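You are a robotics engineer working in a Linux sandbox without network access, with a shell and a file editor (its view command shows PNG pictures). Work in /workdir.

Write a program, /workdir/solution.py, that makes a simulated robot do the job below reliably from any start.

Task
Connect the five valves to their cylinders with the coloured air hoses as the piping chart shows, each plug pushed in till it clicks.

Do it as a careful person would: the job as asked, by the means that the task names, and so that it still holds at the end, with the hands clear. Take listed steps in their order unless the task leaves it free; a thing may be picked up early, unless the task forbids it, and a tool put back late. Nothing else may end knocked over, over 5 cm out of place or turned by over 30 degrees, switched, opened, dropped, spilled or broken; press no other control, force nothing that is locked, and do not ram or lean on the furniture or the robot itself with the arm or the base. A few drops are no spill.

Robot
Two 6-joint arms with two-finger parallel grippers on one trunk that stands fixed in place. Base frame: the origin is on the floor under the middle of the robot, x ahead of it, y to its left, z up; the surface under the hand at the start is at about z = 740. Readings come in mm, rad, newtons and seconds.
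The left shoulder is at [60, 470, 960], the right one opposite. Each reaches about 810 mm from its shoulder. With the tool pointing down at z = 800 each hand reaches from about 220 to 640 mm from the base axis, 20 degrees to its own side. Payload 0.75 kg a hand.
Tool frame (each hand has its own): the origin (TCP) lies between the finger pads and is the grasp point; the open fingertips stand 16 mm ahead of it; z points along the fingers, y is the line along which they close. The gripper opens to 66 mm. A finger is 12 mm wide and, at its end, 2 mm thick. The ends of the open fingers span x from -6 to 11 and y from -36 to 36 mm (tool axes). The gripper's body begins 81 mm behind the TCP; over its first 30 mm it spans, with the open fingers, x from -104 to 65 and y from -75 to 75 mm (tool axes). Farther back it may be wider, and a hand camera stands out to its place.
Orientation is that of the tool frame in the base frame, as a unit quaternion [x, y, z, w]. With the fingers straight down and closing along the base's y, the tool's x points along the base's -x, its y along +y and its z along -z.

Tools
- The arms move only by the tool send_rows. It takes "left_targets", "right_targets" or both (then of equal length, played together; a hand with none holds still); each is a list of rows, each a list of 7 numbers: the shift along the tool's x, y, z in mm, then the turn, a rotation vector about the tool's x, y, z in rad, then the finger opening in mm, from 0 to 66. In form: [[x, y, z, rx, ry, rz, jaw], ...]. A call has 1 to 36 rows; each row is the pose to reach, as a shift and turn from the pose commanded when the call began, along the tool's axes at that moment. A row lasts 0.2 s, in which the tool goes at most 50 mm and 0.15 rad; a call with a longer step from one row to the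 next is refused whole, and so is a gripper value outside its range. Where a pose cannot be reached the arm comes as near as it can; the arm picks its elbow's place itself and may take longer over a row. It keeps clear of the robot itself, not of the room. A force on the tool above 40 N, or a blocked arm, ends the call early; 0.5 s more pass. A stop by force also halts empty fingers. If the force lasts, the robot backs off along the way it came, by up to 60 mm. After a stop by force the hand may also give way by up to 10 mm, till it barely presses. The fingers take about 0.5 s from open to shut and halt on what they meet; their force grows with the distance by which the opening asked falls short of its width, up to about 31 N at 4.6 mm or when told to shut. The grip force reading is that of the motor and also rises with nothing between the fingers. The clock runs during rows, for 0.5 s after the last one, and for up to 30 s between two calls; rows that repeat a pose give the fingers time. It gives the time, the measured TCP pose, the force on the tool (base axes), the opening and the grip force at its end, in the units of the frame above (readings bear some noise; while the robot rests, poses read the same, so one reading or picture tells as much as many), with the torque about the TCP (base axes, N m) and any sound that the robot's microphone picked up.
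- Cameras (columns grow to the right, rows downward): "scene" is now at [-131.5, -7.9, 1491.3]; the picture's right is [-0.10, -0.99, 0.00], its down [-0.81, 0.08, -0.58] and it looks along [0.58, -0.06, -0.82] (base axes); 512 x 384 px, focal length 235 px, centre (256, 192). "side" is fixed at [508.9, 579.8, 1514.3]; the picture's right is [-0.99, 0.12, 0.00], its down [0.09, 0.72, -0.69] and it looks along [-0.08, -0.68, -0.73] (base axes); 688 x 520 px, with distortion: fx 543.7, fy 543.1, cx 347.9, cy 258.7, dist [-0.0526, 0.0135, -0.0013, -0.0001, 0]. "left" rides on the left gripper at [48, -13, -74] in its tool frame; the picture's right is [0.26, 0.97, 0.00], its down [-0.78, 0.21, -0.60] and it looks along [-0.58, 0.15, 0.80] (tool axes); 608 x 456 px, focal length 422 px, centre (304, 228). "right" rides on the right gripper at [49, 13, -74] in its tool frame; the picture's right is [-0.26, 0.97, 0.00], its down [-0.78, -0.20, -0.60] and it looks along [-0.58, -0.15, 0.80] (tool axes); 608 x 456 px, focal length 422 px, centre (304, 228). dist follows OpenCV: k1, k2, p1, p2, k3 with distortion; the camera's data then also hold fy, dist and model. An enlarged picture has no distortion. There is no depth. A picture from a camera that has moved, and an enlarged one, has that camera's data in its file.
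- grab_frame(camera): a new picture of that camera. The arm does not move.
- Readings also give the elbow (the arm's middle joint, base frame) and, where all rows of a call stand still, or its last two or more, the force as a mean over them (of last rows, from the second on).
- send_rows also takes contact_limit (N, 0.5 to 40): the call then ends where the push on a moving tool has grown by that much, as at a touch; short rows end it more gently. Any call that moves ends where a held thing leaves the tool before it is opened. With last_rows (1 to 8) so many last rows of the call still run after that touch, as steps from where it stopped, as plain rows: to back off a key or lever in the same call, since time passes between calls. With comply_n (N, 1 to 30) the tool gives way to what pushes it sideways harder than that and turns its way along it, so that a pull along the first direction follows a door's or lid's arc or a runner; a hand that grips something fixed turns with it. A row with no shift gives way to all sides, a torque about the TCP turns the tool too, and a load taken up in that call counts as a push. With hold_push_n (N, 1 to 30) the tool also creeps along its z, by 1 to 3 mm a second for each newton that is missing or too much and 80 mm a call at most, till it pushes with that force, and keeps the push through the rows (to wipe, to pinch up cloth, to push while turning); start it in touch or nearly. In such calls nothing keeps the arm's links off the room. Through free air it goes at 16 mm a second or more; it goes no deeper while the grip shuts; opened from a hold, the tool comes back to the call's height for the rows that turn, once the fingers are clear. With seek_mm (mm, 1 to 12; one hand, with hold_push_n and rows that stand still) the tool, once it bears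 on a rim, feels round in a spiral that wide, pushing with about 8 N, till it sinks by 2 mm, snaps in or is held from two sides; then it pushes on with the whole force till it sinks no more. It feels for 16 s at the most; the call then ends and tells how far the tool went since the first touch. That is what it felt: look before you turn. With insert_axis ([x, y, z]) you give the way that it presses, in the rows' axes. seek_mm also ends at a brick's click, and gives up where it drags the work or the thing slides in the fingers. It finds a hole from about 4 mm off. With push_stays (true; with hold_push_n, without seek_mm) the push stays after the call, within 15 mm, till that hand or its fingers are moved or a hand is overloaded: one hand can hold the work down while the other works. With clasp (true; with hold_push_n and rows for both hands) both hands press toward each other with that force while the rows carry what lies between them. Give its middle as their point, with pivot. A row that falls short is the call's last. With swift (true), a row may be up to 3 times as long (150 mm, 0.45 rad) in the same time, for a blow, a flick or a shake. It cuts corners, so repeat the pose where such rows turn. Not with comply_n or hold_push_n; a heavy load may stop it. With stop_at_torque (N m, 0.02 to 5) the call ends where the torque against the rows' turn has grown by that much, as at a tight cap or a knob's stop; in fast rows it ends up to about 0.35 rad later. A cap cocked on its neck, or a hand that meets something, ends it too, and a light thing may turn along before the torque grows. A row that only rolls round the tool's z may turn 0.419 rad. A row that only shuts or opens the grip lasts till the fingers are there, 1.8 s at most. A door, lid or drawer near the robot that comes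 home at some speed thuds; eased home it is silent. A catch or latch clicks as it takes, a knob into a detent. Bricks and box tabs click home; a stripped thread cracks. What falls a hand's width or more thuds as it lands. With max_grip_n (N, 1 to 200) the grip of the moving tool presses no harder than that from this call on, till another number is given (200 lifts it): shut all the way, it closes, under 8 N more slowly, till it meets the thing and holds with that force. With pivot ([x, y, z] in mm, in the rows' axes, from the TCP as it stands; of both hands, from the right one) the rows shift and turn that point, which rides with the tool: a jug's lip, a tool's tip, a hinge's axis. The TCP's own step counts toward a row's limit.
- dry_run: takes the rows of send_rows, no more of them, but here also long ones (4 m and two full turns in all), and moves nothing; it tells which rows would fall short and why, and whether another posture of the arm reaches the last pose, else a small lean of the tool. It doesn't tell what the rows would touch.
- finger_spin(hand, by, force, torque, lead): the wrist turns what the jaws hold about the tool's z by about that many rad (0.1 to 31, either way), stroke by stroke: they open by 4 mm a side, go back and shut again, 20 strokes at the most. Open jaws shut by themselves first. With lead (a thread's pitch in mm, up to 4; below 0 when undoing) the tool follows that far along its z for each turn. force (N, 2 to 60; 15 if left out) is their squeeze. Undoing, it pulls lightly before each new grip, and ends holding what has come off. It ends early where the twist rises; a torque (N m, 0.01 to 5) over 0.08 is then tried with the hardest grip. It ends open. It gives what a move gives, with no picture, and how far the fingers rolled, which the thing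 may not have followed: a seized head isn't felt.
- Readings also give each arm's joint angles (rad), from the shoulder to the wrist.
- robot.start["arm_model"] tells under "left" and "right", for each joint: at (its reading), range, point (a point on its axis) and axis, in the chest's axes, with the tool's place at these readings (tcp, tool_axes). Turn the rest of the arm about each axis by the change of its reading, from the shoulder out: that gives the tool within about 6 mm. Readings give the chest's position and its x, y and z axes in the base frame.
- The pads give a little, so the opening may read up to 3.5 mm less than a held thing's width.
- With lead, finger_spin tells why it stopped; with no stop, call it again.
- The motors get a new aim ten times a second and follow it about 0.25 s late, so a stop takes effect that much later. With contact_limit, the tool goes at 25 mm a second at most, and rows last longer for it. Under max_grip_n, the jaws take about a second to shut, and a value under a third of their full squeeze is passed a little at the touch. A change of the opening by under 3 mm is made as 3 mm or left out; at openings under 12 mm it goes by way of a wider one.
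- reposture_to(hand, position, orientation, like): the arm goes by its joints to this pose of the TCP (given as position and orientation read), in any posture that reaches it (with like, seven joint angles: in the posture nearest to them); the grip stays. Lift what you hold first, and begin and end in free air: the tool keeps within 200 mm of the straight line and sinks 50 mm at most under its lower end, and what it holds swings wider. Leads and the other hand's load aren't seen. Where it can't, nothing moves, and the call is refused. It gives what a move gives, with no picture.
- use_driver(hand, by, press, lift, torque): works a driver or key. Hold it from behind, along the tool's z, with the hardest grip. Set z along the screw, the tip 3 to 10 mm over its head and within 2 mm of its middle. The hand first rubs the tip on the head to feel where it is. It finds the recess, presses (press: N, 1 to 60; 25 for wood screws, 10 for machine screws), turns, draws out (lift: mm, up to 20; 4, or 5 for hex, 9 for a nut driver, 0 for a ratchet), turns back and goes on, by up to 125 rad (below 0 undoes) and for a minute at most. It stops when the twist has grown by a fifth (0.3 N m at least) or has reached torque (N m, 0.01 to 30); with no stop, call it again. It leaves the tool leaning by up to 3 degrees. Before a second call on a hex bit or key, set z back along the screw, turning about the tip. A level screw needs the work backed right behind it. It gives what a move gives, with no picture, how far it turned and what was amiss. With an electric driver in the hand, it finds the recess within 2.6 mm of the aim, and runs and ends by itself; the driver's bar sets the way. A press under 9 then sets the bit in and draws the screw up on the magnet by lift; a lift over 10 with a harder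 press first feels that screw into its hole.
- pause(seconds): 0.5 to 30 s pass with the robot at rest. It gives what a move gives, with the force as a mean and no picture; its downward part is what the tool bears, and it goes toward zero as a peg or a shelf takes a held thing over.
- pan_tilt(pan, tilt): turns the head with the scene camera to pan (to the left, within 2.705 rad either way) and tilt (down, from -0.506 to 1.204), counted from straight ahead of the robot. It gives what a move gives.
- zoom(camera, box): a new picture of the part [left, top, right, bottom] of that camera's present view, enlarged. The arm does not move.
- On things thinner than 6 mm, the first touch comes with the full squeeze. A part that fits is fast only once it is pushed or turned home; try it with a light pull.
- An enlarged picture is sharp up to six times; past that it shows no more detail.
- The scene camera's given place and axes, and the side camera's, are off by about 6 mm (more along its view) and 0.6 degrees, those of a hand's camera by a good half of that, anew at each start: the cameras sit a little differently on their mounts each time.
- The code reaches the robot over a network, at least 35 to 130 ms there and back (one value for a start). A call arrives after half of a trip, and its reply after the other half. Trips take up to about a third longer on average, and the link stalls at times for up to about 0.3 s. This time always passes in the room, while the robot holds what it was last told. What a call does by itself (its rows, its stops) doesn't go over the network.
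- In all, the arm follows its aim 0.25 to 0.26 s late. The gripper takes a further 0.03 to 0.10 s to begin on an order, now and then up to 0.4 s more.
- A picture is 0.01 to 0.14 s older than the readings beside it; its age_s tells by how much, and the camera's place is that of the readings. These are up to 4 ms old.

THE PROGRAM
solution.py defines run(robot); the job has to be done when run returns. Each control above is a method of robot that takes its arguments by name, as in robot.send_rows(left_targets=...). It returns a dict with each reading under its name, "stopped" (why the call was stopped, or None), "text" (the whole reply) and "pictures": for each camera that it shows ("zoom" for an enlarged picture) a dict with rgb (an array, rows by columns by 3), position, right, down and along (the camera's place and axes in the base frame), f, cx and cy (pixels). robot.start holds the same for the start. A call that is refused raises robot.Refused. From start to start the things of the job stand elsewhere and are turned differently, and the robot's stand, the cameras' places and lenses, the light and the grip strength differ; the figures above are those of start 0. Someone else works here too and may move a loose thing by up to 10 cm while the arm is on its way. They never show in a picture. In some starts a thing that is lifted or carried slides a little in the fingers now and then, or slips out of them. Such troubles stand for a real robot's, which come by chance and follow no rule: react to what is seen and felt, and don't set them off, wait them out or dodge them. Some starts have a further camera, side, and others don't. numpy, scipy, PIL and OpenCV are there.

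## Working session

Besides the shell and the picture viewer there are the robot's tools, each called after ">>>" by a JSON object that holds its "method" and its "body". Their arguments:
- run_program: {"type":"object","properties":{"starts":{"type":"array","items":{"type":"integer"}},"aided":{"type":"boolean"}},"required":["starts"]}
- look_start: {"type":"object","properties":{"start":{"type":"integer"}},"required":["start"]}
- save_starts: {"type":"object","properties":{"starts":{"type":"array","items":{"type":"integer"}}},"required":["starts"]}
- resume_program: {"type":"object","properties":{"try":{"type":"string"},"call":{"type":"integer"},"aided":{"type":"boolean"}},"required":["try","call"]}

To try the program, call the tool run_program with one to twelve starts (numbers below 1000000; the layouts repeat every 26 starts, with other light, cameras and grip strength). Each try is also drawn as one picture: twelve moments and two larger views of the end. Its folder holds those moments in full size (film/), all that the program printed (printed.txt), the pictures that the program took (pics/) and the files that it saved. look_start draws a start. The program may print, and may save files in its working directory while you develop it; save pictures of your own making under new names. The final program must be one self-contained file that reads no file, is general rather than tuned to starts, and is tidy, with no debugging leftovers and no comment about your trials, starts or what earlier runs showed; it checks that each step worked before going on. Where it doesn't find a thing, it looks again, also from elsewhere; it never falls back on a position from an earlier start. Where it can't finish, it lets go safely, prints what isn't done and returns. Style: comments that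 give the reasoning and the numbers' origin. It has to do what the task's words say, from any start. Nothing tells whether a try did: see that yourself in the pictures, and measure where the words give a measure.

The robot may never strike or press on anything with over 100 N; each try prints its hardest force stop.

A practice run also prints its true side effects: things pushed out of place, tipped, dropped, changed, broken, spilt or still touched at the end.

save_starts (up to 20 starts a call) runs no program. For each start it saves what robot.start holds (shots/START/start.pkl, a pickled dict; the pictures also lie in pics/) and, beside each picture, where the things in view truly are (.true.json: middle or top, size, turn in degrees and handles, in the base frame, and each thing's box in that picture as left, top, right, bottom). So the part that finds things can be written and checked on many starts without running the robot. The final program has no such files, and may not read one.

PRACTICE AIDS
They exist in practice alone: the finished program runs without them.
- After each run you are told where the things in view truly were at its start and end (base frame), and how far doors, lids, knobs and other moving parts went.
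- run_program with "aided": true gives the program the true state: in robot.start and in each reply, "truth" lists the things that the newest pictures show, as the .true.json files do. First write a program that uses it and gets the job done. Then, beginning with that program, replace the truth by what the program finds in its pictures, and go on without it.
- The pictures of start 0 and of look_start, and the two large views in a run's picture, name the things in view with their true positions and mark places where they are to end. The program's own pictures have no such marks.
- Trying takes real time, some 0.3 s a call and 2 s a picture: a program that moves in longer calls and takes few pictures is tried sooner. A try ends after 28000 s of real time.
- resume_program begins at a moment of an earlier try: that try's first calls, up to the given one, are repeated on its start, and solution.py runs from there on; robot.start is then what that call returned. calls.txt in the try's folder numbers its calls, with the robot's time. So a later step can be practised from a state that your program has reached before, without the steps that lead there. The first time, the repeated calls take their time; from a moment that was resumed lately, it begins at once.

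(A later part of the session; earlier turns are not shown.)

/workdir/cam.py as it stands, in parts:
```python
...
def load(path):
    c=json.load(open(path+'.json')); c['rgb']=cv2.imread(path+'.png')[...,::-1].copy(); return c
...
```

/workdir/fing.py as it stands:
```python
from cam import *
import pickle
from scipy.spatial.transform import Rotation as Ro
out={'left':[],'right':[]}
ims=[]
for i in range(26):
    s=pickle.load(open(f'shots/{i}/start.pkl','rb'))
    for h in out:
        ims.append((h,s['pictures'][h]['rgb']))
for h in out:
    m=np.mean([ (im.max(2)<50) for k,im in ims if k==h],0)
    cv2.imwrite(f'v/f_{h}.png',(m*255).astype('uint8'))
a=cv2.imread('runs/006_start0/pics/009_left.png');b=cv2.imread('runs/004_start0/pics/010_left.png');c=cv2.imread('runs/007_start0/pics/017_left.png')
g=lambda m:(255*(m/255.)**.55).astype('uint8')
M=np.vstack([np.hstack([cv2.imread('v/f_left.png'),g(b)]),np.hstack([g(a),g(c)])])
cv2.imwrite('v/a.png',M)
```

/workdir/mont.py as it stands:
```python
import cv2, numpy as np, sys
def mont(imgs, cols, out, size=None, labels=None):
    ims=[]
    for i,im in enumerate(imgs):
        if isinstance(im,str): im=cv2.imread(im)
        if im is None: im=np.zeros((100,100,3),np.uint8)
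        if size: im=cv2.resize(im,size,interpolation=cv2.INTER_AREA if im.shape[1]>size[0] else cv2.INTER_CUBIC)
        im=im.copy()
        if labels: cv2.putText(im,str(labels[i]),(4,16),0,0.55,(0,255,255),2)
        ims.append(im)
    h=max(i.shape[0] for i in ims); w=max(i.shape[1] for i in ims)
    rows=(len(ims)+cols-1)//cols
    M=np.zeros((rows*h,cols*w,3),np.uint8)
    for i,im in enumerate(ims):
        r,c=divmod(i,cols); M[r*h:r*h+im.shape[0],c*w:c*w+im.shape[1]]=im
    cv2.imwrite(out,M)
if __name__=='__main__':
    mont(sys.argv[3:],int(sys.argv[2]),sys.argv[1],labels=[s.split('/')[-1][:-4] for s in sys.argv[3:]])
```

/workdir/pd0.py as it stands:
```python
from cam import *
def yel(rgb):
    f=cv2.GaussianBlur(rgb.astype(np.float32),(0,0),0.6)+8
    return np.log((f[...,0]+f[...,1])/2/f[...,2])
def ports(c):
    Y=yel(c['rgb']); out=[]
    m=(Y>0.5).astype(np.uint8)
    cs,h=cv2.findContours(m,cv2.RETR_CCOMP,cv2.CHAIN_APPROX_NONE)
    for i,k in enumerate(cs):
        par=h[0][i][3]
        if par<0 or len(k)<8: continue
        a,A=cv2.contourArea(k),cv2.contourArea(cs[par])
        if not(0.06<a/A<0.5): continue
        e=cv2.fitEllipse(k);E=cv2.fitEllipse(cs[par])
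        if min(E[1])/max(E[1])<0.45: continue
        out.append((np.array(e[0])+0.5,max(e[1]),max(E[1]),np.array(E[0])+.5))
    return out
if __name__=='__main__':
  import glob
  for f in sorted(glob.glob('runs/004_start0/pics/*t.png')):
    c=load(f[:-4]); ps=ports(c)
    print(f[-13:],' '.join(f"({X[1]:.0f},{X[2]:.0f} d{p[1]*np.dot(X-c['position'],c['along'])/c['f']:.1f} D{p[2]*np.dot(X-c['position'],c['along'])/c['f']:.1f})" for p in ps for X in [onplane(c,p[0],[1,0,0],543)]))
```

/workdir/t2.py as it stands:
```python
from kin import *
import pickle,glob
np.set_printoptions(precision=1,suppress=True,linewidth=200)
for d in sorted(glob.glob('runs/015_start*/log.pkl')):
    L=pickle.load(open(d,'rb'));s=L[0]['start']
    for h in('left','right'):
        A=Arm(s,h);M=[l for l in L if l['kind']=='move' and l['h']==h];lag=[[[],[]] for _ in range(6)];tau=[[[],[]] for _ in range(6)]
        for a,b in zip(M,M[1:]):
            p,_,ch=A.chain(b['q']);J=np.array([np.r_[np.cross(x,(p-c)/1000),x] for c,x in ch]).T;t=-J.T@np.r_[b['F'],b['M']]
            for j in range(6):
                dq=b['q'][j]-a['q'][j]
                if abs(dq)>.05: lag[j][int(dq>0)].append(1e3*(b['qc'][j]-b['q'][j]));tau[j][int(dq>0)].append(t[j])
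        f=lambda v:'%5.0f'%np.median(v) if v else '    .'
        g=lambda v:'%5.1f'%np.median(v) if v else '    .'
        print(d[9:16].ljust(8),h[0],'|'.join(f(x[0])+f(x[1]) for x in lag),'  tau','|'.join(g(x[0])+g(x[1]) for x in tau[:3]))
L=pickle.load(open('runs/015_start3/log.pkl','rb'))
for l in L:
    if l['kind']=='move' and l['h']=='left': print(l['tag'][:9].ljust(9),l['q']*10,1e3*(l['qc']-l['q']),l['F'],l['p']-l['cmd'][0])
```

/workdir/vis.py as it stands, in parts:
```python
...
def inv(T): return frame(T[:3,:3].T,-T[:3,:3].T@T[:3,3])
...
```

View /workdir/v/a.png

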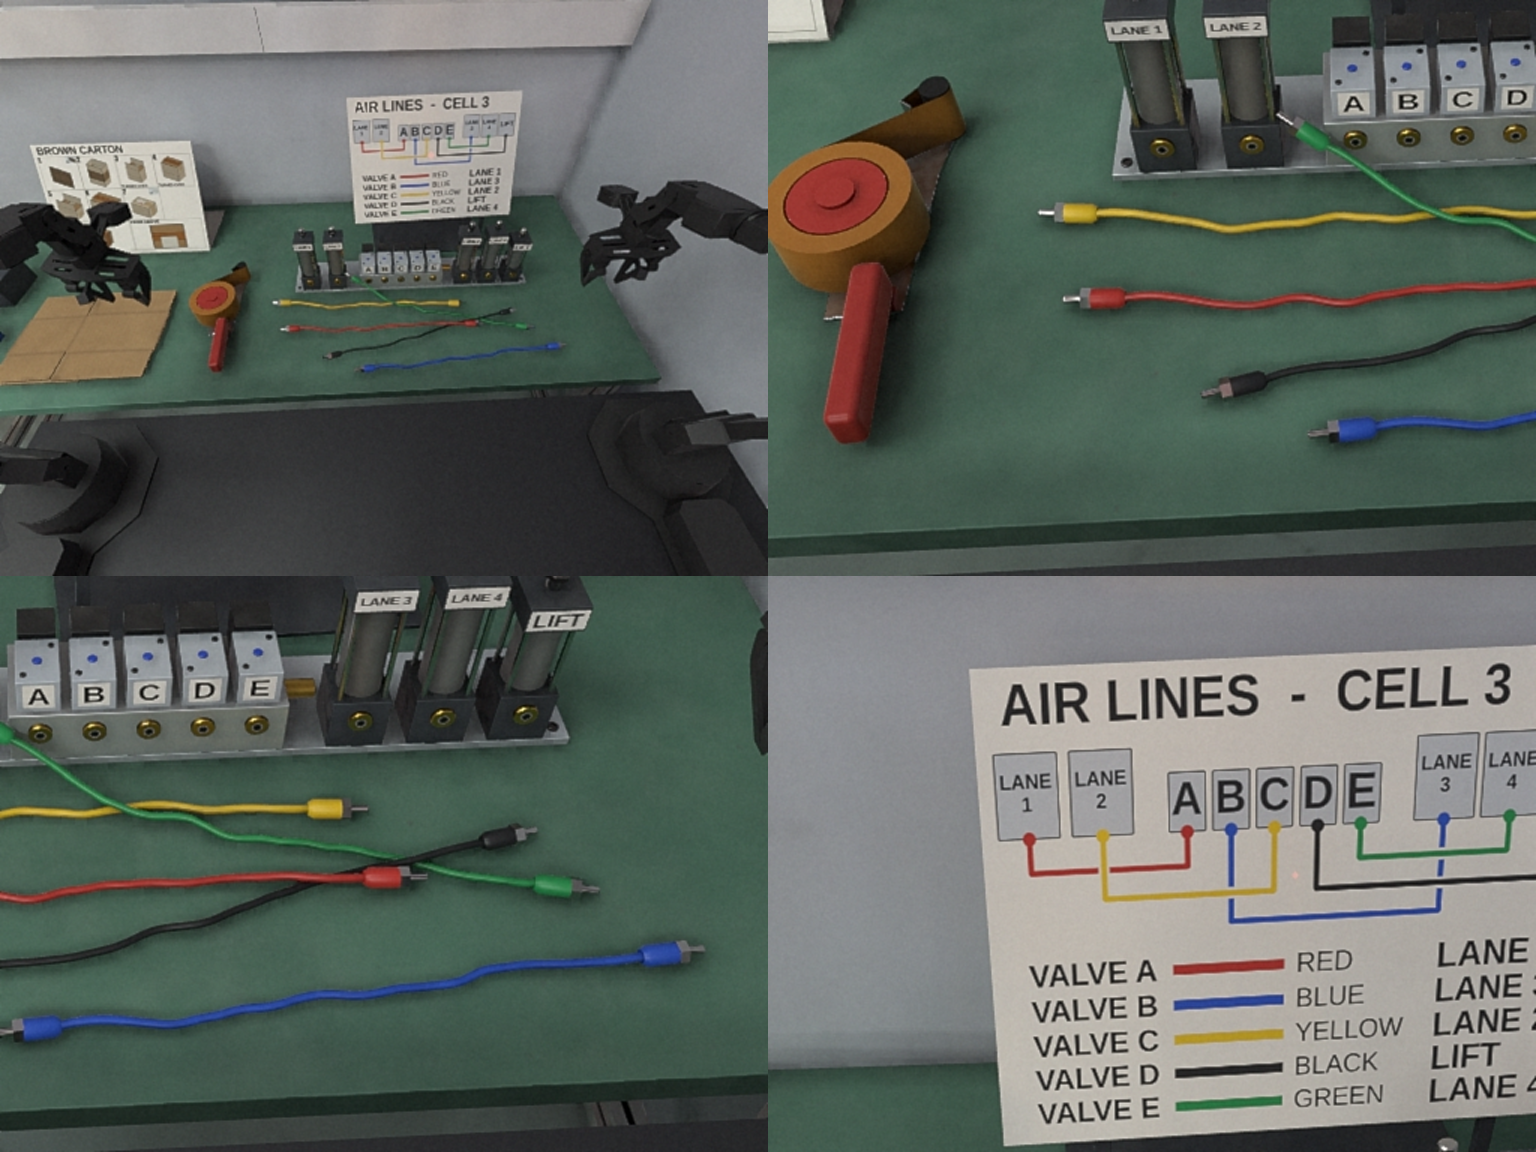

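View /workdir/v/b.png

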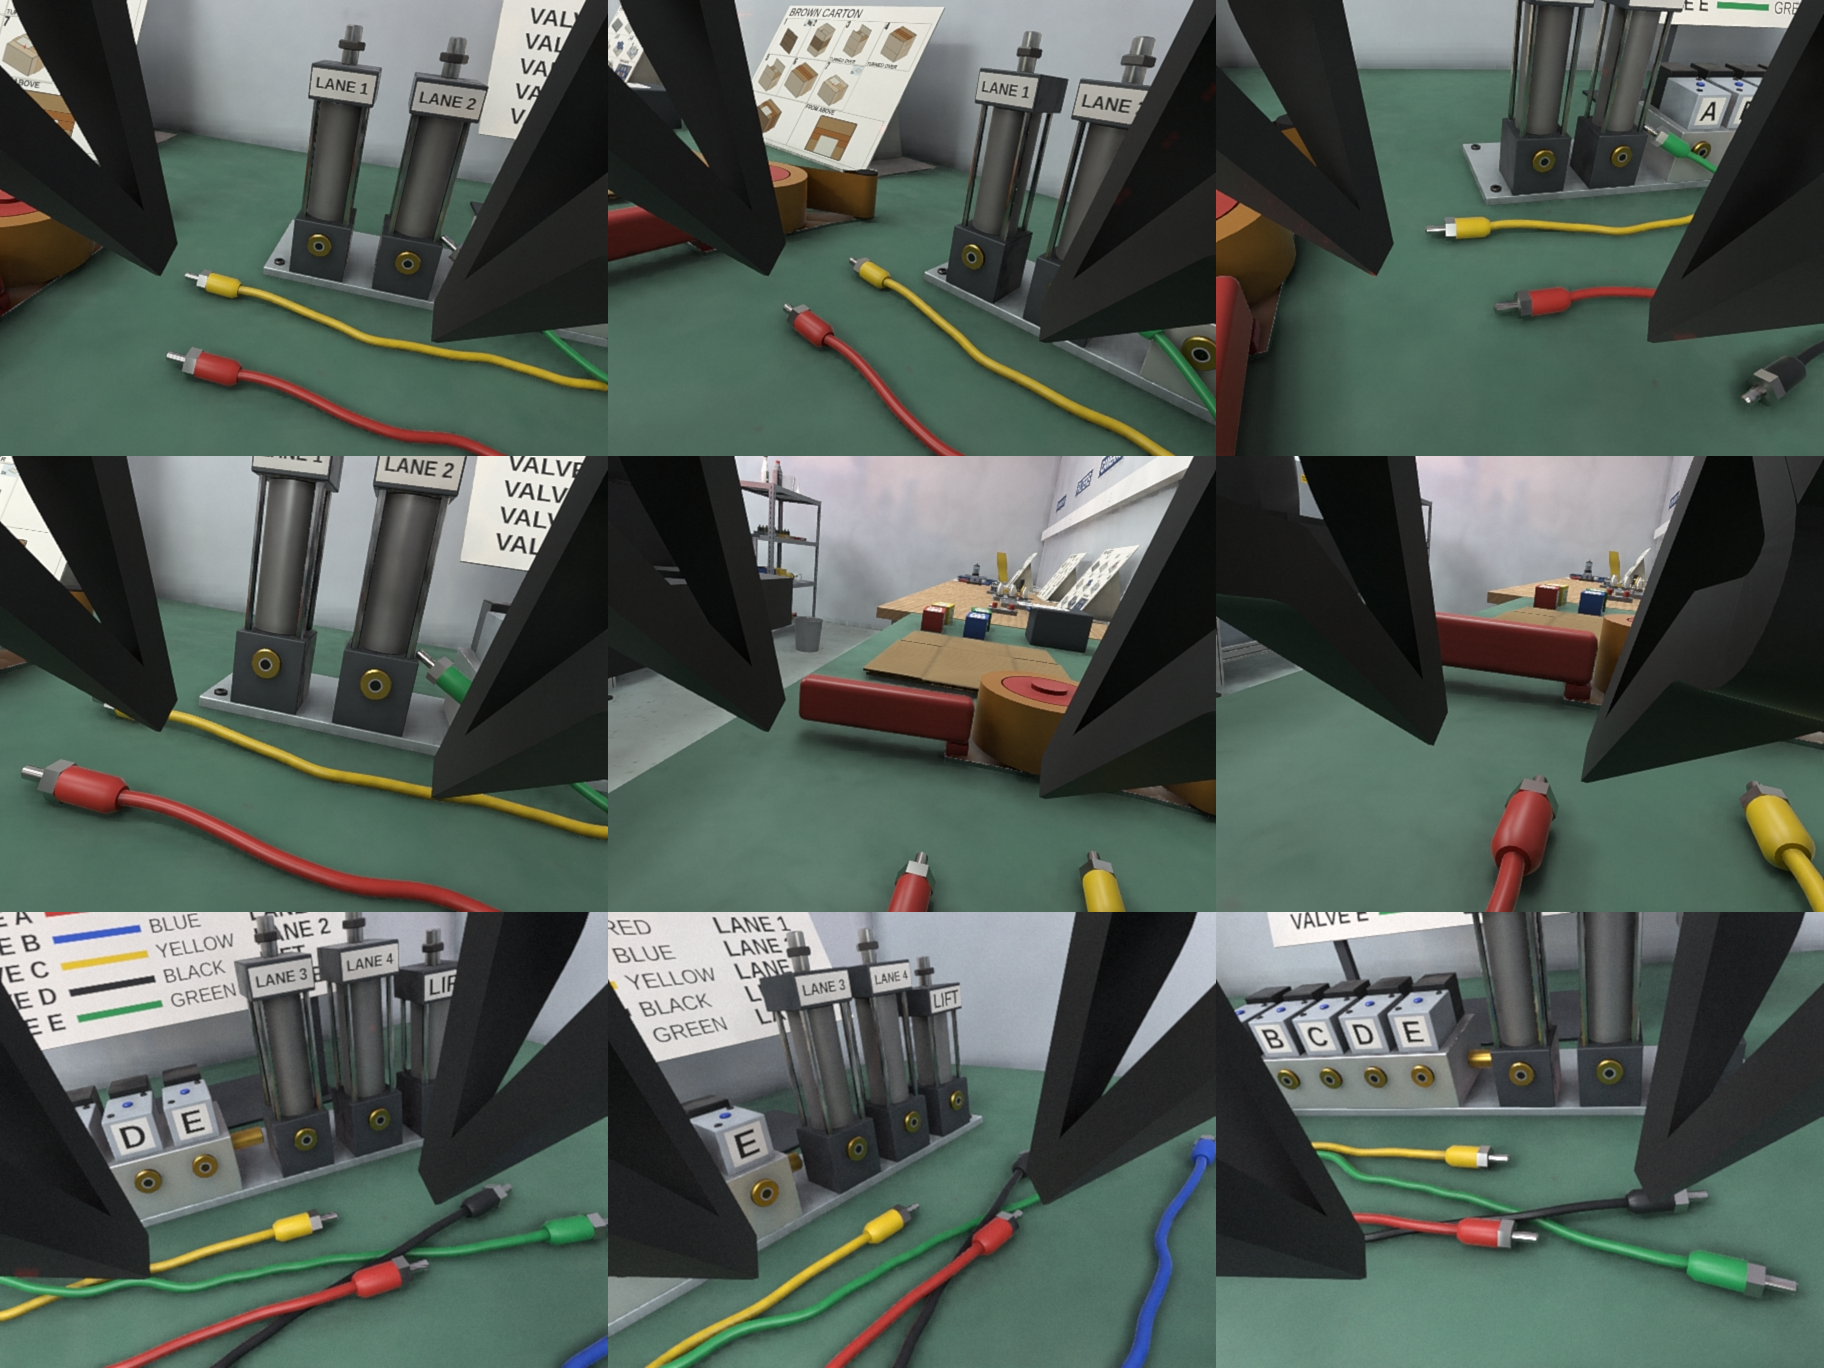

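```bash
cd /workdir && ls runs/011*/pics runs/014*/pics | head -50; cat > t3.py <<'E'
import pickle,cv2,numpy as np,glob
from mont import mont
ims=[]
for d in('011','014'):
    L=pickle.load(open(glob.glob(f'runs/{d}*/log.pkl')[0],'rb'))
    P=[l for l in L if l['kind']=='pic' and l['cam']=='left']
    print([(p['tag'],p['gap'],p['pic']['f']) for p in P])
    ims+=[p['pic']['rgb'][::-1,::-1,::-1] for p in (P[-5:-1] if d=='011' else [P[0],P[-1]])]
mont(ims,3,'v/a.png')
E
python3 t3.py
```

```text
runs/011_start0/pics:
000_left.json
000_left.png
000_right.json
000_right.png
000_scene.json
000_scene.png
000_side.json
000_side.png
003_left.json
003_left.png
005_left.json
005_left.png
010_left.json
010_left.png
012_left.json
012_left.png
015_left.json
015_left.png
017_left.json
017_left.png
020_left.json
020_left.png
022_left.json
022_left.png

runs/014_start0/pics:
024_left.json
024_left.png
033_left.json
033_left.png
036_left.json
036_left.png
038_left.json
038_left.png
040_left.json
040_left.png
042_left.json
042_left.png
045_left.json
045_left.png
047_left.json
047_left.png
049_left.json
049_left.png
051_left.json
051_left.png
054_left.json
054_left.png
056_left.json
[('pre', 35.9, 421.8), ('pre', 35.9, 421.8), ('pre', 35.9, 421.8), ('shut', 13.8, 421.8), ('up', 13.8, 421.8), ('up', 13.8, 421.8), ('up', 13.8, 421.8), ('near', 13.8, 421.8)]
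[('app', 13.8, 421.8), ('F2', 13.8, 421.8), ('F2', 13.8, 421.8), ('F2', 13.8, 421.8), ('F2', 13.8, 421.8), ('F5', 13.8, 421.8), ('F5', 13.8, 421.8), ('F8', 13.8, 421.8), ('F8', 13.8, 421.8), ('F8', 13.8, 421.8), ('F11', 13.8, 421.8), ('F11', 13.8, 421.8), ('F14', 13.8, 421.8), ('F17', 13.8, 421.8), ('F20', 13.8, 421.8)]
```

View /workdir/v/a.png

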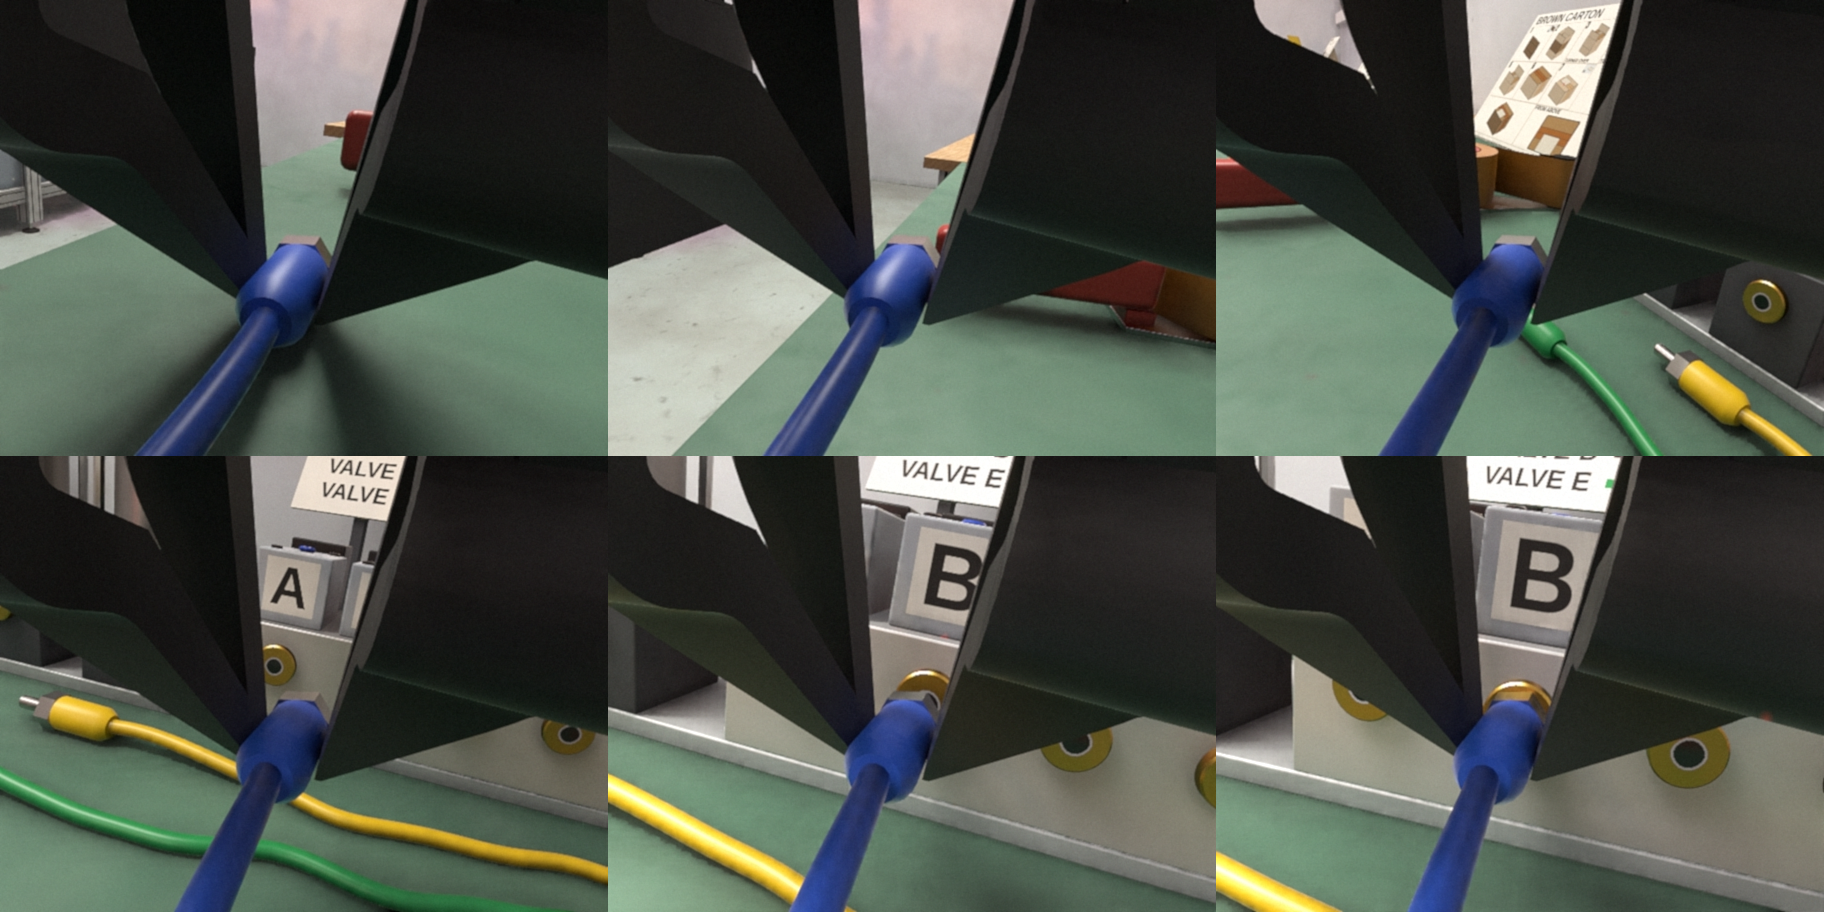

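```bash
cd /workdir && df -h . | tail -1; mkdir -p old src && mv ba0*.py cam.py e[1-5].py fing.py fing2.py fr?.py lib0.py pd0.py rect.py t1.py t2.py t3.py old/ 
cat > src/p1_geometry.py <<'E'
import itertools

import cv2
import numpy as np
from scipy.optimize import least_squares
from scipy.spatial.transform import Rotation

X, Y, Z = np.eye(3)
DEG = np.pi / 180


# ---------------------------------------------------------------- geometry

def unit(v):
    v = np.asarray(v, float)
    return v / (np.linalg.norm(v) + 1e-12)


def wrap(angle):
    return (angle + np.pi) % (2 * np.pi) - np.pi


def spin(axis, angle):
    """Rotation matrix about a unit axis."""
    x, y, z = axis
    c, s = np.cos(angle), np.sin(angle)
    k = 1 - c
    return np.array([[c + x * x * k, x * y * k - z * s, x * z * k + y * s],
                     [x * y * k + z * s, c + y * y * k, y * z * k - x * s],
                     [x * z * k - y * s, y * z * k + x * s, c + z * z * k]])


def nearest_rotation(M):
    u, _, v = np.linalg.svd(M)
    return u @ v


def angle_about(axis, u, v):
    """The turn about an axis that takes u toward v."""
    x, y, z = axis
    across = np.array([y * u[2] - z * u[1], z * u[0] - x * u[2], x * u[1] - y * u[0]])
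    return np.arctan2(across @ v, u @ v - (axis @ u) * (axis @ v))


def frame(R=np.eye(3), p=(0, 0, 0)):
    T = np.eye(4)
    T[:3, :3], T[:3, 3] = R, p
    return T


def inverse(T):
    return frame(T[:3, :3].T, -T[:3, :3].T @ T[:3, 3])


def apply(T, points):
    return np.asarray(points, float) @ T[:3, :3].T + T[:3, 3]


def nudge(x):
    """The frame for six numbers: a shift and a rotation vector."""
    return frame(spin(unit(x[3:6]), np.linalg.norm(x[3:6])), x[:3])


def numbers(T):
    """The reverse of nudge."""
    return np.r_[T[:3, 3], Rotation.from_matrix(T[:3, :3]).as_rotvec()]


def shifted(T, by):
    return frame(T[:3, :3], T[:3, 3] + by)


def between(A, B, share):
    """The pose part of the way from A to B: straight, and turning evenly."""
    return A @ nudge(share * numbers(inverse(A) @ B))


def heading(T):
    return np.arctan2(T[1, 0], T[0, 0])


def spread(shift, turn):
    """Covariance of a nudge from standard deviations in mm and degrees."""
    return np.diag(np.r_[np.broadcast_to(shift, 3), np.broadcast_to(turn, 3) * DEG] ** 2)


class Arm:
    """Kinematics of one arm as its motors see it, in the base frame."""

    JOINTS = [0, 1, 3, 4, 5, 6]  # the readings hold a seventh angle that never moves

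    def __init__(self, start, side):
        model = start['arm_model'][side]
        chest = frame(np.array(start['chest axes'], float).T, start['chest position'])
        pick = lambda name: np.array(model[name], float)[self.JOINTS]
        self.at, self.range = pick('at'), pick('range')
        self.points = apply(chest, pick('point'))
        self.axes = np.array([unit(chest[:3, :3] @ a) for a in pick('axis')])
        self.tool = chest @ frame(nearest_rotation(np.array(model['tool_axes']).T), model['tcp'])
        self.wrist = apply(inverse(self.tool), self.points[4])

    def chain(self, q):
        """The tool's pose, and a point and the direction of each joint's axis."""
        R, t, points, axes = np.eye(3), np.zeros(3), [], []
        for axis, point, angle in zip(self.axes, self.points, q - self.at):
            points.append(R @ point + t)
            axes.append(R @ axis)
            turn = spin(axis, angle)
            t, R = t + R @ (point - turn @ point), R @ turn
        return frame(R, t) @ self.tool, np.array(points), np.array(axes)

    def pose(self, q):
        return self.chain(q)[0]

    def jacobian(self, q, at):
        """Shift of a point on the tool (rows 0-2) and turn (rows 3-5) per radian of each joint."""
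        _, points, axes = self.chain(q)
        return np.vstack([np.cross(axes, at - points).T, axes.T])

    def load(self, q):
        """Gravity's torque on each joint in N m, for rough masses at elbow, wrist and gripper."""
        T, points, axes = self.chain(q)
        weights = ((2, points[2], 7.), (3, points[4], 7.), (6, apply(T, [-10, 0, -120]), 8.))
        torque = np.zeros(6)
        for carriers, place, newtons in weights:
            torque[:carriers] += (np.cross(place - points, -newtons * Z) * axes).sum(1)[:carriers]
        return torque / 1000

    def angles(self, T):
        """Joint angles for a tool pose, elbow up and wrist bent down; None beyond the arm's length."""
        a, at = self.axes, self.at
        shoulder, elbow, wrist = self.points[[1, 2, 4]]
        goal = apply(T, self.wrist) - shoulder
        upper, fore = elbow - shoulder, wrist - elbow
        bend = (goal @ goal - upper @ upper - fore @ fore) / (2 * np.sqrt((upper @ upper) * (fore @ fore)))
        if abs(bend) > 1:
            return None
        d = np.zeros(6)
        d[0] = angle_about(a[0], wrist - shoulder, goal)
        bent = angle_about(a[2], upper, fore)
        d[2] = np.sign(bent) * np.arccos(bend) - bent
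        R0, R2 = spin(a[0], d[0]), spin(a[2], d[2])
        d[1] = angle_about(a[1], upper + R2 @ fore, R0.T @ goal)
        rest = (R0 @ spin(a[1], d[1]) @ R2).T @ T[:3, :3] @ self.tool[:3, :3].T
        along = rest @ a[5]
        tip, tipped = np.arccos(np.clip(a[3] @ along, -1, 1)), angle_about(a[4], a[3], a[5])
        d[4] = max(wrap(at[4] + k * tip - tipped) for k in (1, -1)) - at[4]
        R4 = spin(a[4], d[4])
        d[3] = angle_about(a[3], R4 @ a[5], along)
        d[5] = angle_about(a[5], a[4], (spin(a[3], d[3]) @ R4).T @ rest @ a[4])
        return wrap(at + d)

    def room(self, q):
        """Radians to the nearest joint limit, or to the straight wrist at which the arm sticks."""
        if q is None:
            return -1.
        return min((q - self.range[:, 0]).min(), (self.range[:, 1] - q).min(), q[4] - .2)
E
cat > src/p2_vision.py <<'E'


# ---------------------------------------------------------------- fitting edge models to pictures

# Weights of red, green and blue that rise across an edge; ANY takes a change of any kind.
BRIGHT = np.ones(3) / 3
BRASS = np.array([.5, .5, -1])
PAPER = np.array([2.3, .3, -1.6])  # warm white on bluish grey
GREENISH = np.array([-1., 2, -1])
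ANY = np.zeros(3)


def sample(image, uv):
    """Values at pixel coordinates in which the first pixel spans 0 to 1."""
    grid = (np.asarray(uv, np.float32) - .5).reshape(-1, uv.shape[-2] if uv.ndim > 2 else 1, 2)
    values = cv2.remap(image, grid[..., 0], grid[..., 1], cv2.INTER_LINEAR, borderMode=cv2.BORDER_REPLICATE)
    return values.reshape(uv.shape[:-1] + image.shape[2:])


class View:
    """A picture with its lens, and a mask of what the robot's own parts hide."""

    def __init__(self, picture):
        self.rgb = cv2.GaussianBlur(np.asarray(picture['rgb'], np.float32)[..., :3], (0, 0), .7)
        self.f = float(picture['f'])
        self.centre = np.array([picture['cx'], picture['cy']], float)
        self.size = np.array(self.rgb.shape[1::-1])
        axes = np.array([picture['right'], picture['down'], picture['along']], float).T
        self.pose = frame(nearest_rotation(axes), picture['position'])
        self.hidden = np.zeros(self.rgb.shape[:2], np.uint8)

    def pixels(self, points):
        return self.centre + self.f * points[..., :2] / np.maximum(points[..., 2:], 1.)

    def margin(self, uv):
        return np.minimum(uv, self.size - uv).min(-1)

    def outline(self, points, image, value, grow=0):
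        """Paints the convex hull of points (camera frame), grown by some pixels."""
        hull = cv2.convexHull(np.clip(16 * (self.pixels(points) - .5), -1e5, 1e5).astype(np.int32))
        cv2.fillConvexPoly(image, hull, value, shift=4)
        if grow:
            cv2.polylines(image, [hull], True, value, 2 * grow, shift=4)

    def hide(self, points, grow):
        self.outline(points, self.hidden, 255, grow)


class Edges:
    """Points on the edges of a model.

    Each has a tangent, a side toward which the weighted colour rises, the model's accuracy
    there (mm), the least step that counts (as a share of the brightness) and a part number.
    """

    def __init__(self):
        self.rows = []

    def add(self, points, tangents, sides, weights, accuracy, least, part=0):
        n = len(points)
        self.rows.append(np.c_[points, np.broadcast_to(tangents, (n, 3)), np.broadcast_to(sides, (n, 3)),
                               np.tile([*weights, accuracy, least, part], (n, 1))])

    def line(self, a, b, side, *rest, pitch=2.5):
        a, b = np.array(a, float), np.array(b, float)
        n = max(2, int(np.linalg.norm(b - a) / pitch))
        self.add(a + np.outer((np.arange(n) + .5) / n, b - a), unit(b - a), side, *rest)

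    def table(self):
        return np.vstack(self.rows)


POINT, TANGENT, SIDE, WEIGHTS = (np.s_[:, i:i + 3] for i in (0, 3, 6, 9))
ACCURACY, LEAST, PART = (np.s_[:, i] for i in (12, 13, 14))


def project_edges(view, edges, T):
    """The edges in sight, with their pixels, their normals and the pixels per mm."""
    points = apply(T, edges[POINT])
    uv = view.pixels(points)
    tangent, side = (view.pixels(points + .1 * edges[k] @ T[:3, :3].T) - uv for k in (TANGENT, SIDE))
    normal = tangent[:, ::-1] * [1, -1]
    normal *= (np.sign((normal * side).sum(1)) / (np.linalg.norm(normal, axis=1) + 1e-9))[:, None]
    seen = (points[:, 2] > 25) & (view.margin(uv) > 4) & (sample(view.hidden, uv) == 0)
    return edges[seen], uv[seen], normal[seen], view.f / points[seen, 2]


def rise(steps, weights):
    """The weighted size of colour steps."""
    return np.where(weights.any(-1), (steps * weights).sum(-1), np.linalg.norm(steps, axis=-1) / 1.7)


def find_edges(view, edges, uv, normal, reach):
    """How far along its normal each edge shows in the picture, and whether it shows at all."""
    half = int(np.ceil(2 * reach)) + 6
    t = np.arange(-half, half + 1) * .5
    line = uv[:, None] + t[:, None] * normal[:, None]
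    profile = sum(sample(view.rgb, line + k * normal[:, None, ::-1] * [1, -1]) for k in (-1, 0, 1)) / 3
    mean = (profile[:, :-2] + profile[:, 1:-1] + profile[:, 2:]) / 3
    ahead, behind, t = mean[:, 4:], mean[:, :-4], t[3:-3]
    # The peak is taken on the plain step: dividing by the brightness would drag it to the dark side.
    step = rise(ahead - behind, edges[WEIGHTS][:, None])
    strength = (step / ((ahead + behind).mean(-1) / 2 + 10) / edges[LEAST][:, None])[:, 1:-1]
    peak = (step[:, 1:-1] >= step[:, :-2]) & (step[:, 1:-1] > step[:, 2:]) & (strength > 1)
    score = peak * (np.minimum(strength, 4) * np.exp(-(t[1:-1] / (reach + .5)) ** 2) + 1e-4 * strength)
    k, rows = score.argmax(1) + 1, np.arange(len(edges))
    a, b, c = step[rows, k - 1], step[rows, k], step[rows, k + 1]
    return t[k] + .25 * (a - c) / np.minimum(a - 2 * b + c, -1e-6), score.max(1) > 0


class Fit:
    """Lays an edge model on pictures of one camera.

    `pose(x)` takes the model to the camera's frame, x has the covariance `prior` about zero,
    and `model(eye)` gives the edges as seen from a point. The search narrows through `reaches`
    (pixels). `info` is what the pictures alone tell about x, `share` the part of the edges met.
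    """

    def __init__(self, views, model, pose, prior, reaches, x=None):
        self.x = np.zeros(len(prior)) if x is None else np.array(x, float)
        self.info, self.parts, self.met = 0 * prior, np.zeros(0), np.zeros(0, bool)
        self.firmness = np.linalg.inv(prior)
        probes = np.diag(np.sqrt(np.diag(prior)) * 1e-3)
        for reach in reaches:
            T = pose(self.x)
            edges, near = model(inverse(T)[:3, 3]), [pose(self.x + e) for e in probes]
            rows = [self.measure(view, edges, T, near, reach) for view in views]
            miss, found, noise, self.parts, slopes = (np.concatenate(column) for column in zip(*rows))
            if len(miss) < 4:
                self.met = np.zeros(len(miss), bool)
                break
            self.solve(miss, found, noise, slopes / np.diag(probes), reach)
        self.pose = pose(self.x)
        self.cov = np.linalg.inv(self.info + self.firmness)
        self.count = int(self.met.sum())
        self.share = self.count / max(len(self.met), 1)

    @staticmethod
    def measure(view, edges, T, near, reach):
        edges, uv, normal, scale = project_edges(view, edges, T)
        if not len(edges):
            return np.zeros(0), np.zeros(0, bool), np.zeros(0), np.zeros(0), np.zeros((0, len(near)))
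        miss, found = find_edges(view, edges, uv, normal, reach)
        slopes = [((view.pixels(apply(N, edges[POINT])) - uv) * normal).sum(1) for N in near]
        return miss, found, np.hypot(edges[ACCURACY] * scale, .25), edges[PART], np.array(slopes).T

    def solve(self, miss, found, noise, J, reach):
        """Weighted least squares that trusts far misses less and less."""
        step = np.zeros(len(self.x))
        for slack in reach / np.array([2, 4, 8, 8]):
            doubt = ((J @ step - miss) / np.maximum(1.5 * noise, slack)) ** 2
            # Neighbouring points err together, so four of them count as one.
            weight = found / (1 + doubt) ** 2 / np.maximum(noise, slack / 2) ** 2 / 4
            self.info = J.T @ (weight[:, None] * J)
            step = np.linalg.solve(self.info + self.firmness, J.T @ (weight * miss) - self.firmness @ self.x)
        self.x = self.x + step
        self.met = found & (abs(J @ step - miss) < 2.5 * noise)


def best_shift(view, edges, T, reach, rolls=(0,)):
    """The shift (pixels) and roll of the picture that lay the most edges on edges of their kind."""
    edges, uv, normal, _ = project_edges(view, edges, T)
    if len(edges) < 4:
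        return np.zeros(2), 0.
    smooth = cv2.GaussianBlur(view.rgb, (0, 0), 1.5)
    scale = 4 * (view.hidden == 0) / (smooth.mean(-1) + 10)
    slopes = [g * scale[..., None] for g in np.gradient(smooth, axis=(1, 0))]
    pad = reach + 60
    maps = {w: [np.pad(g @ np.float32(w), pad) for g in slopes] for w in set(map(tuple, edges[WEIGHTS]))}
    best = (-1.,)
    for roll in rolls:
        R = spin(Z, roll)[:2, :2]
        score = 0
        for (u, v), (a, b), w, least, accuracy in zip(
                ((uv - view.centre) @ R.T + view.centre).astype(int) + pad, normal @ R.T,
                map(tuple, edges[WEIGHTS]), edges[LEAST], edges[ACCURACY]):
            du, dv = (g[v - reach:v + reach + 1:2, u - reach:u + reach + 1:2] for g in maps[w])
            score = score + np.clip((a * du + b * dv - abs(b * du - a * dv)) / least, 0, 1.5) / (accuracy + .2)
        v, u = np.unravel_index(score.argmax(), score.shape)
        best = max(best, (score.max(), 2 * u - reach, 2 * v - reach, roll))
    return np.array(best[1:3], float), best[3]
E
cat > src/p3_models.py <<'E'


# ---------------------------------------------------------------- the things of the job
# All places are in the rack's frame: its origin is the mouth of valve C's port, X goes into the
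# ports, Y to the left and Z up. Sizes (mm) are the parts' own, measured in close-up pictures.

PORTS = ('LANE 1', 'LANE 2', 'VALVE A', 'VALVE B', 'VALVE C', 'VALVE D', 'VALVE E', 'LANE 3', 'LANE 4', 'LIFT')
VALVES = range(2, 7)
PORT_Y = np.array([232., 166.1, 84.6, 42.3, 0, -42.3, -84.6, -166.2, -231.6, -297.])
M = dict(ring=8.53, lip=4.8, bore=2.94, face=4.94, label_x=8.05, label_w=12.23, label_z0=22.96, label_z1=47.45,
         block=22.8, foot=-31.8, plate_x=3.65, bench=-39.25, tag_w=21.8, tag_z0=113.4, tag_z1=132.2, lift=-25.2,
         rear=3.78, rear_r=9.46)
BENCH = -39.25
CIRCLE = np.array([[0, np.cos(a), np.sin(a)] for a in np.arange(24) * np.pi / 12])


def rack_edges(eye, M=M, PORT_Y=PORT_Y):
    """Brass rings, labels, blocks and the base plate's edge; a ring's part number is its port's plus one."""
    edges, around = Edges(), np.cross(X, CIRCLE)

    def sign(x, y, half, low, high, *rest):
        for k, z in ((-1, low), (1, high)):
            edges.line((x, y + k * half, low + 1), (x, y + k * half, high - 1), -k * Y, *rest)
            edges.line((x, y - half + 1, z), (x, y + half - 1, z), -k * Z, *rest)

    for port, y in enumerate(PORT_Y):
        facing = CIRCLE @ unit(eye - y * Y)
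        for x, radius, where, side, weights, accuracy in (
                (0, M['ring'], facing < 0, -1, BRASS, .15), (M['rear'], M['rear_r'], facing > .1, -1, BRASS, .3),
                (0, M['lip'], facing < 2, 1, BRASS, .12), (0, M['bore'], facing < 2, 1, BRIGHT, .12)):
            edges.add((x, y, 0) + radius * CIRCLE[where], around[where], side * CIRCLE[where],
                      weights, accuracy, .12, port + 1)
        if port in VALVES:
            sign(M['label_x'], y, M['label_w'], M['label_z0'], M['label_z1'], PAPER, .15, .1)
            continue
        lower = M['lift'] * (PORTS[port] == 'LIFT')
        sign(M['face'], y, M['tag_w'], M['tag_z0'] + lower, M['tag_z1'] + lower, BRIGHT, .25, .2)
        for k in (-1, 1):
            if k * (eye[1] - y) < M['block'] - 2:
                corner = np.array([M['face'], y + k * M['block'], 0])
                edges.line(corner + (M['foot'] + 2) * Z, corner + 16 * Z, k * Y, BRIGHT, .4, .1, pitch=4)
        edges.line((M['face'], y - 20, M['foot']), (M['face'], y + 20, M['foot']), -Z, BRIGHT, .4, .15, pitch=4)
    edges.line((M['plate_x'], -335, M['bench']), (M['plate_x'], 270, M['bench']), -Z, GREENISH, .4, .06, pitch=4)
    return edges.table()


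# A finger's corners in the tool's axes, y counted outward from its pad: the tip's three corners,
# then the far ends of the edge that leads, of the back edge and of the ridge that faces the camera.
FINGER = np.array([[8.56, -.1, 15.03], [8.11, 1.4, 15.9], [-.32, -.3, 14.1],
                   [-16.62, 4.05, -25.93], [16.68, 18.02, -24.11], [20, 5.4, -39]])


def finger_corners(gap, side):
    return (FINGER + gap / 2 * Y) * [1, side, 1]


def finger_edges(gap):
    edges = Edges()
    for side in (-1, 1):
        heel, back, toe, leading, trailing, _ = finger_corners(gap, side)
        edges.line(heel, toe, Z, BRIGHT, .2, .25, pitch=1)
        edges.line(toe, leading, -X, BRIGHT, .2, .25, pitch=2)
        edges.line(back, trailing, X + side / 2 * Y, BRIGHT, .2, .25, pitch=2)
    return edges.table()


def finger_hull(gap, side):
    """The finger with its edges drawn on to beyond the picture's border."""
    corners = finger_corners(gap, side)
    tips, ends = corners[[2, 1, 0]], corners[3:]
    return np.vstack([corners, ends + (ends - tips) * [[.9], [.9], [.3]], [[-30, side * 70, -45]]])
E
cat > build.sh <<'E'
#!/bin/bash
# ./build.sh [extra files]: program -> prog.py (importable), program + extras -> solution.py
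cat src/p*.py > prog.py
if [ "$1" != "-" ]; then cat prog.py "$@" > solution.py; fi
E
chmod +x build.sh; ./build.sh -
cat > util.py <<'E'
import pickle,glob,cv2,numpy as np,time
from prog import *
from mont import mont
np.set_printoptions(precision=2,suppress=True,linewidth=200)
S15=[0,1,3,5,6,12,16,23]
def load15(n):
    L=pickle.load(open(f'runs/015_start{n}/log.pkl','rb'));return L[0]['start'],[l for l in L if l['kind']=='pic'],[l for l in L if l['kind']=='move']
def img(view,k=1,gamma=.75):
    im=(255*(np.clip(view.rgb[...,::-1],0,255)/255.)**gamma).astype('uint8');return cv2.resize(im,None,fx=k,fy=k,interpolation=cv2.INTER_CUBIC)
def draw(view,edges,T,k=1,im=None,mask=True,r=.7):
    im=img(view,k) if im is None else im
    if callable(edges): edges=edges(inverse(T)[:3,3])
    E,uv,n,sc=project_edges(view,edges,T)
    if len(E):
        d,f=find_edges(view,E,uv,n,2);good=f&(abs(d)<2.5*np.hypot(E[ACCURACY]*sc,.25))
        for p,g in zip(uv,good): cv2.circle(im,tuple(int(v*16) for v in p*k-.5),int(16*r),(255,255,0) if g else (0,0,255),-1,cv2.LINE_AA,4)
    if mask: cv2.drawContours(im,[c*k for c in cv2.findContours(view.hidden,cv2.RETR_LIST,cv2.CHAIN_APPROX_NONE)[0]],-1,(255,0,255),1)
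    return im
def flip(im): return np.ascontiguousarray(im[::-1,::-1])
E
cat > t1.py <<'E'
from util import *
Xs=[];ims=[];bad=0
for n in range(26):
    s=pickle.load(open(f'shots/{n}/start.pkl','rb'))
    for h,sg in(('left',-1),('right',1)):
        v=View(s['pictures'][h]);tool=frame(Rotation.from_quat(s[h+'_orientation']).as_matrix(),s[h+'_position']);Tc=inverse(v.pose)@tool
        E=finger_edges(s[h+'_finger_gap']);t=time.time()
        sh,_=best_shift(v,E,Tc,30)
        x0=np.r_[sh*95/v.f,0,0,0,0]
        f=Fit([v],lambda e:E,lambda x:nudge(x)@Tc,spread([3,3,4],.35),[16,10,6,3,2],x0)
        Xs.append(np.r_[f.x[:3],f.x[3:]/DEG,f.share])
        if f.share<.8: print(n,h,sh,Xs[-1],time.time()-t)
        if n<3:
            for k in(-1,1): v.hide(apply(f.pose,finger_hull(66,k)),5)
            im=draw(v,E,f.pose);v.hidden*=0;ims.append(flip(draw(v,E,f.pose,im=im)))
Xs=np.array(Xs);print(Xs[::2].mean(0),Xs[1::2].mean(0),Xs.std(0))
print(inverse(Tc))
mont(ims,3,'v/a.png')
E
python3 t1.py
```

```text
/dev/vda        252G  2.2G   79G   3% /
12 left [-10.  30.] [-1.38  2.67  7.   -0.06 -0.06 -0.32  0.7 ] 0.04031682014465332
13 right [4. 8.] [ 1.34  2.61 -0.92  0.09 -0.01  0.89  0.76] 0.03973865509033203
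16 right [2. 4.] [-0.68  0.27  4.26 -0.11  0.07  0.15  0.79] 0.03887009620666504
18 left [-22.   0.] [-3.73 -0.98  5.29  0.23 -0.13 -0.31  0.62] 0.039345741271972656
24 right [ 0. -8.] [ 1.03 -1.12 -2.95  0.26  0.   -0.09  0.69] 0.032813310623168945
[-0.46 -0.51  1.82  0.09 -0.08 -0.1   0.89] [ 0.02  0.81  0.54  0.09  0.07 -0.01  0.92] [2.14 2.25 3.19 0.11 0.1  0.22 0.07]
[[ -0.26  -0.78  -0.58  48.5 ]
 [  0.97  -0.2   -0.15  12.94]
 [  0.    -0.6    0.8  -74.75]
 [  0.     0.     0.     1.  ]]
```

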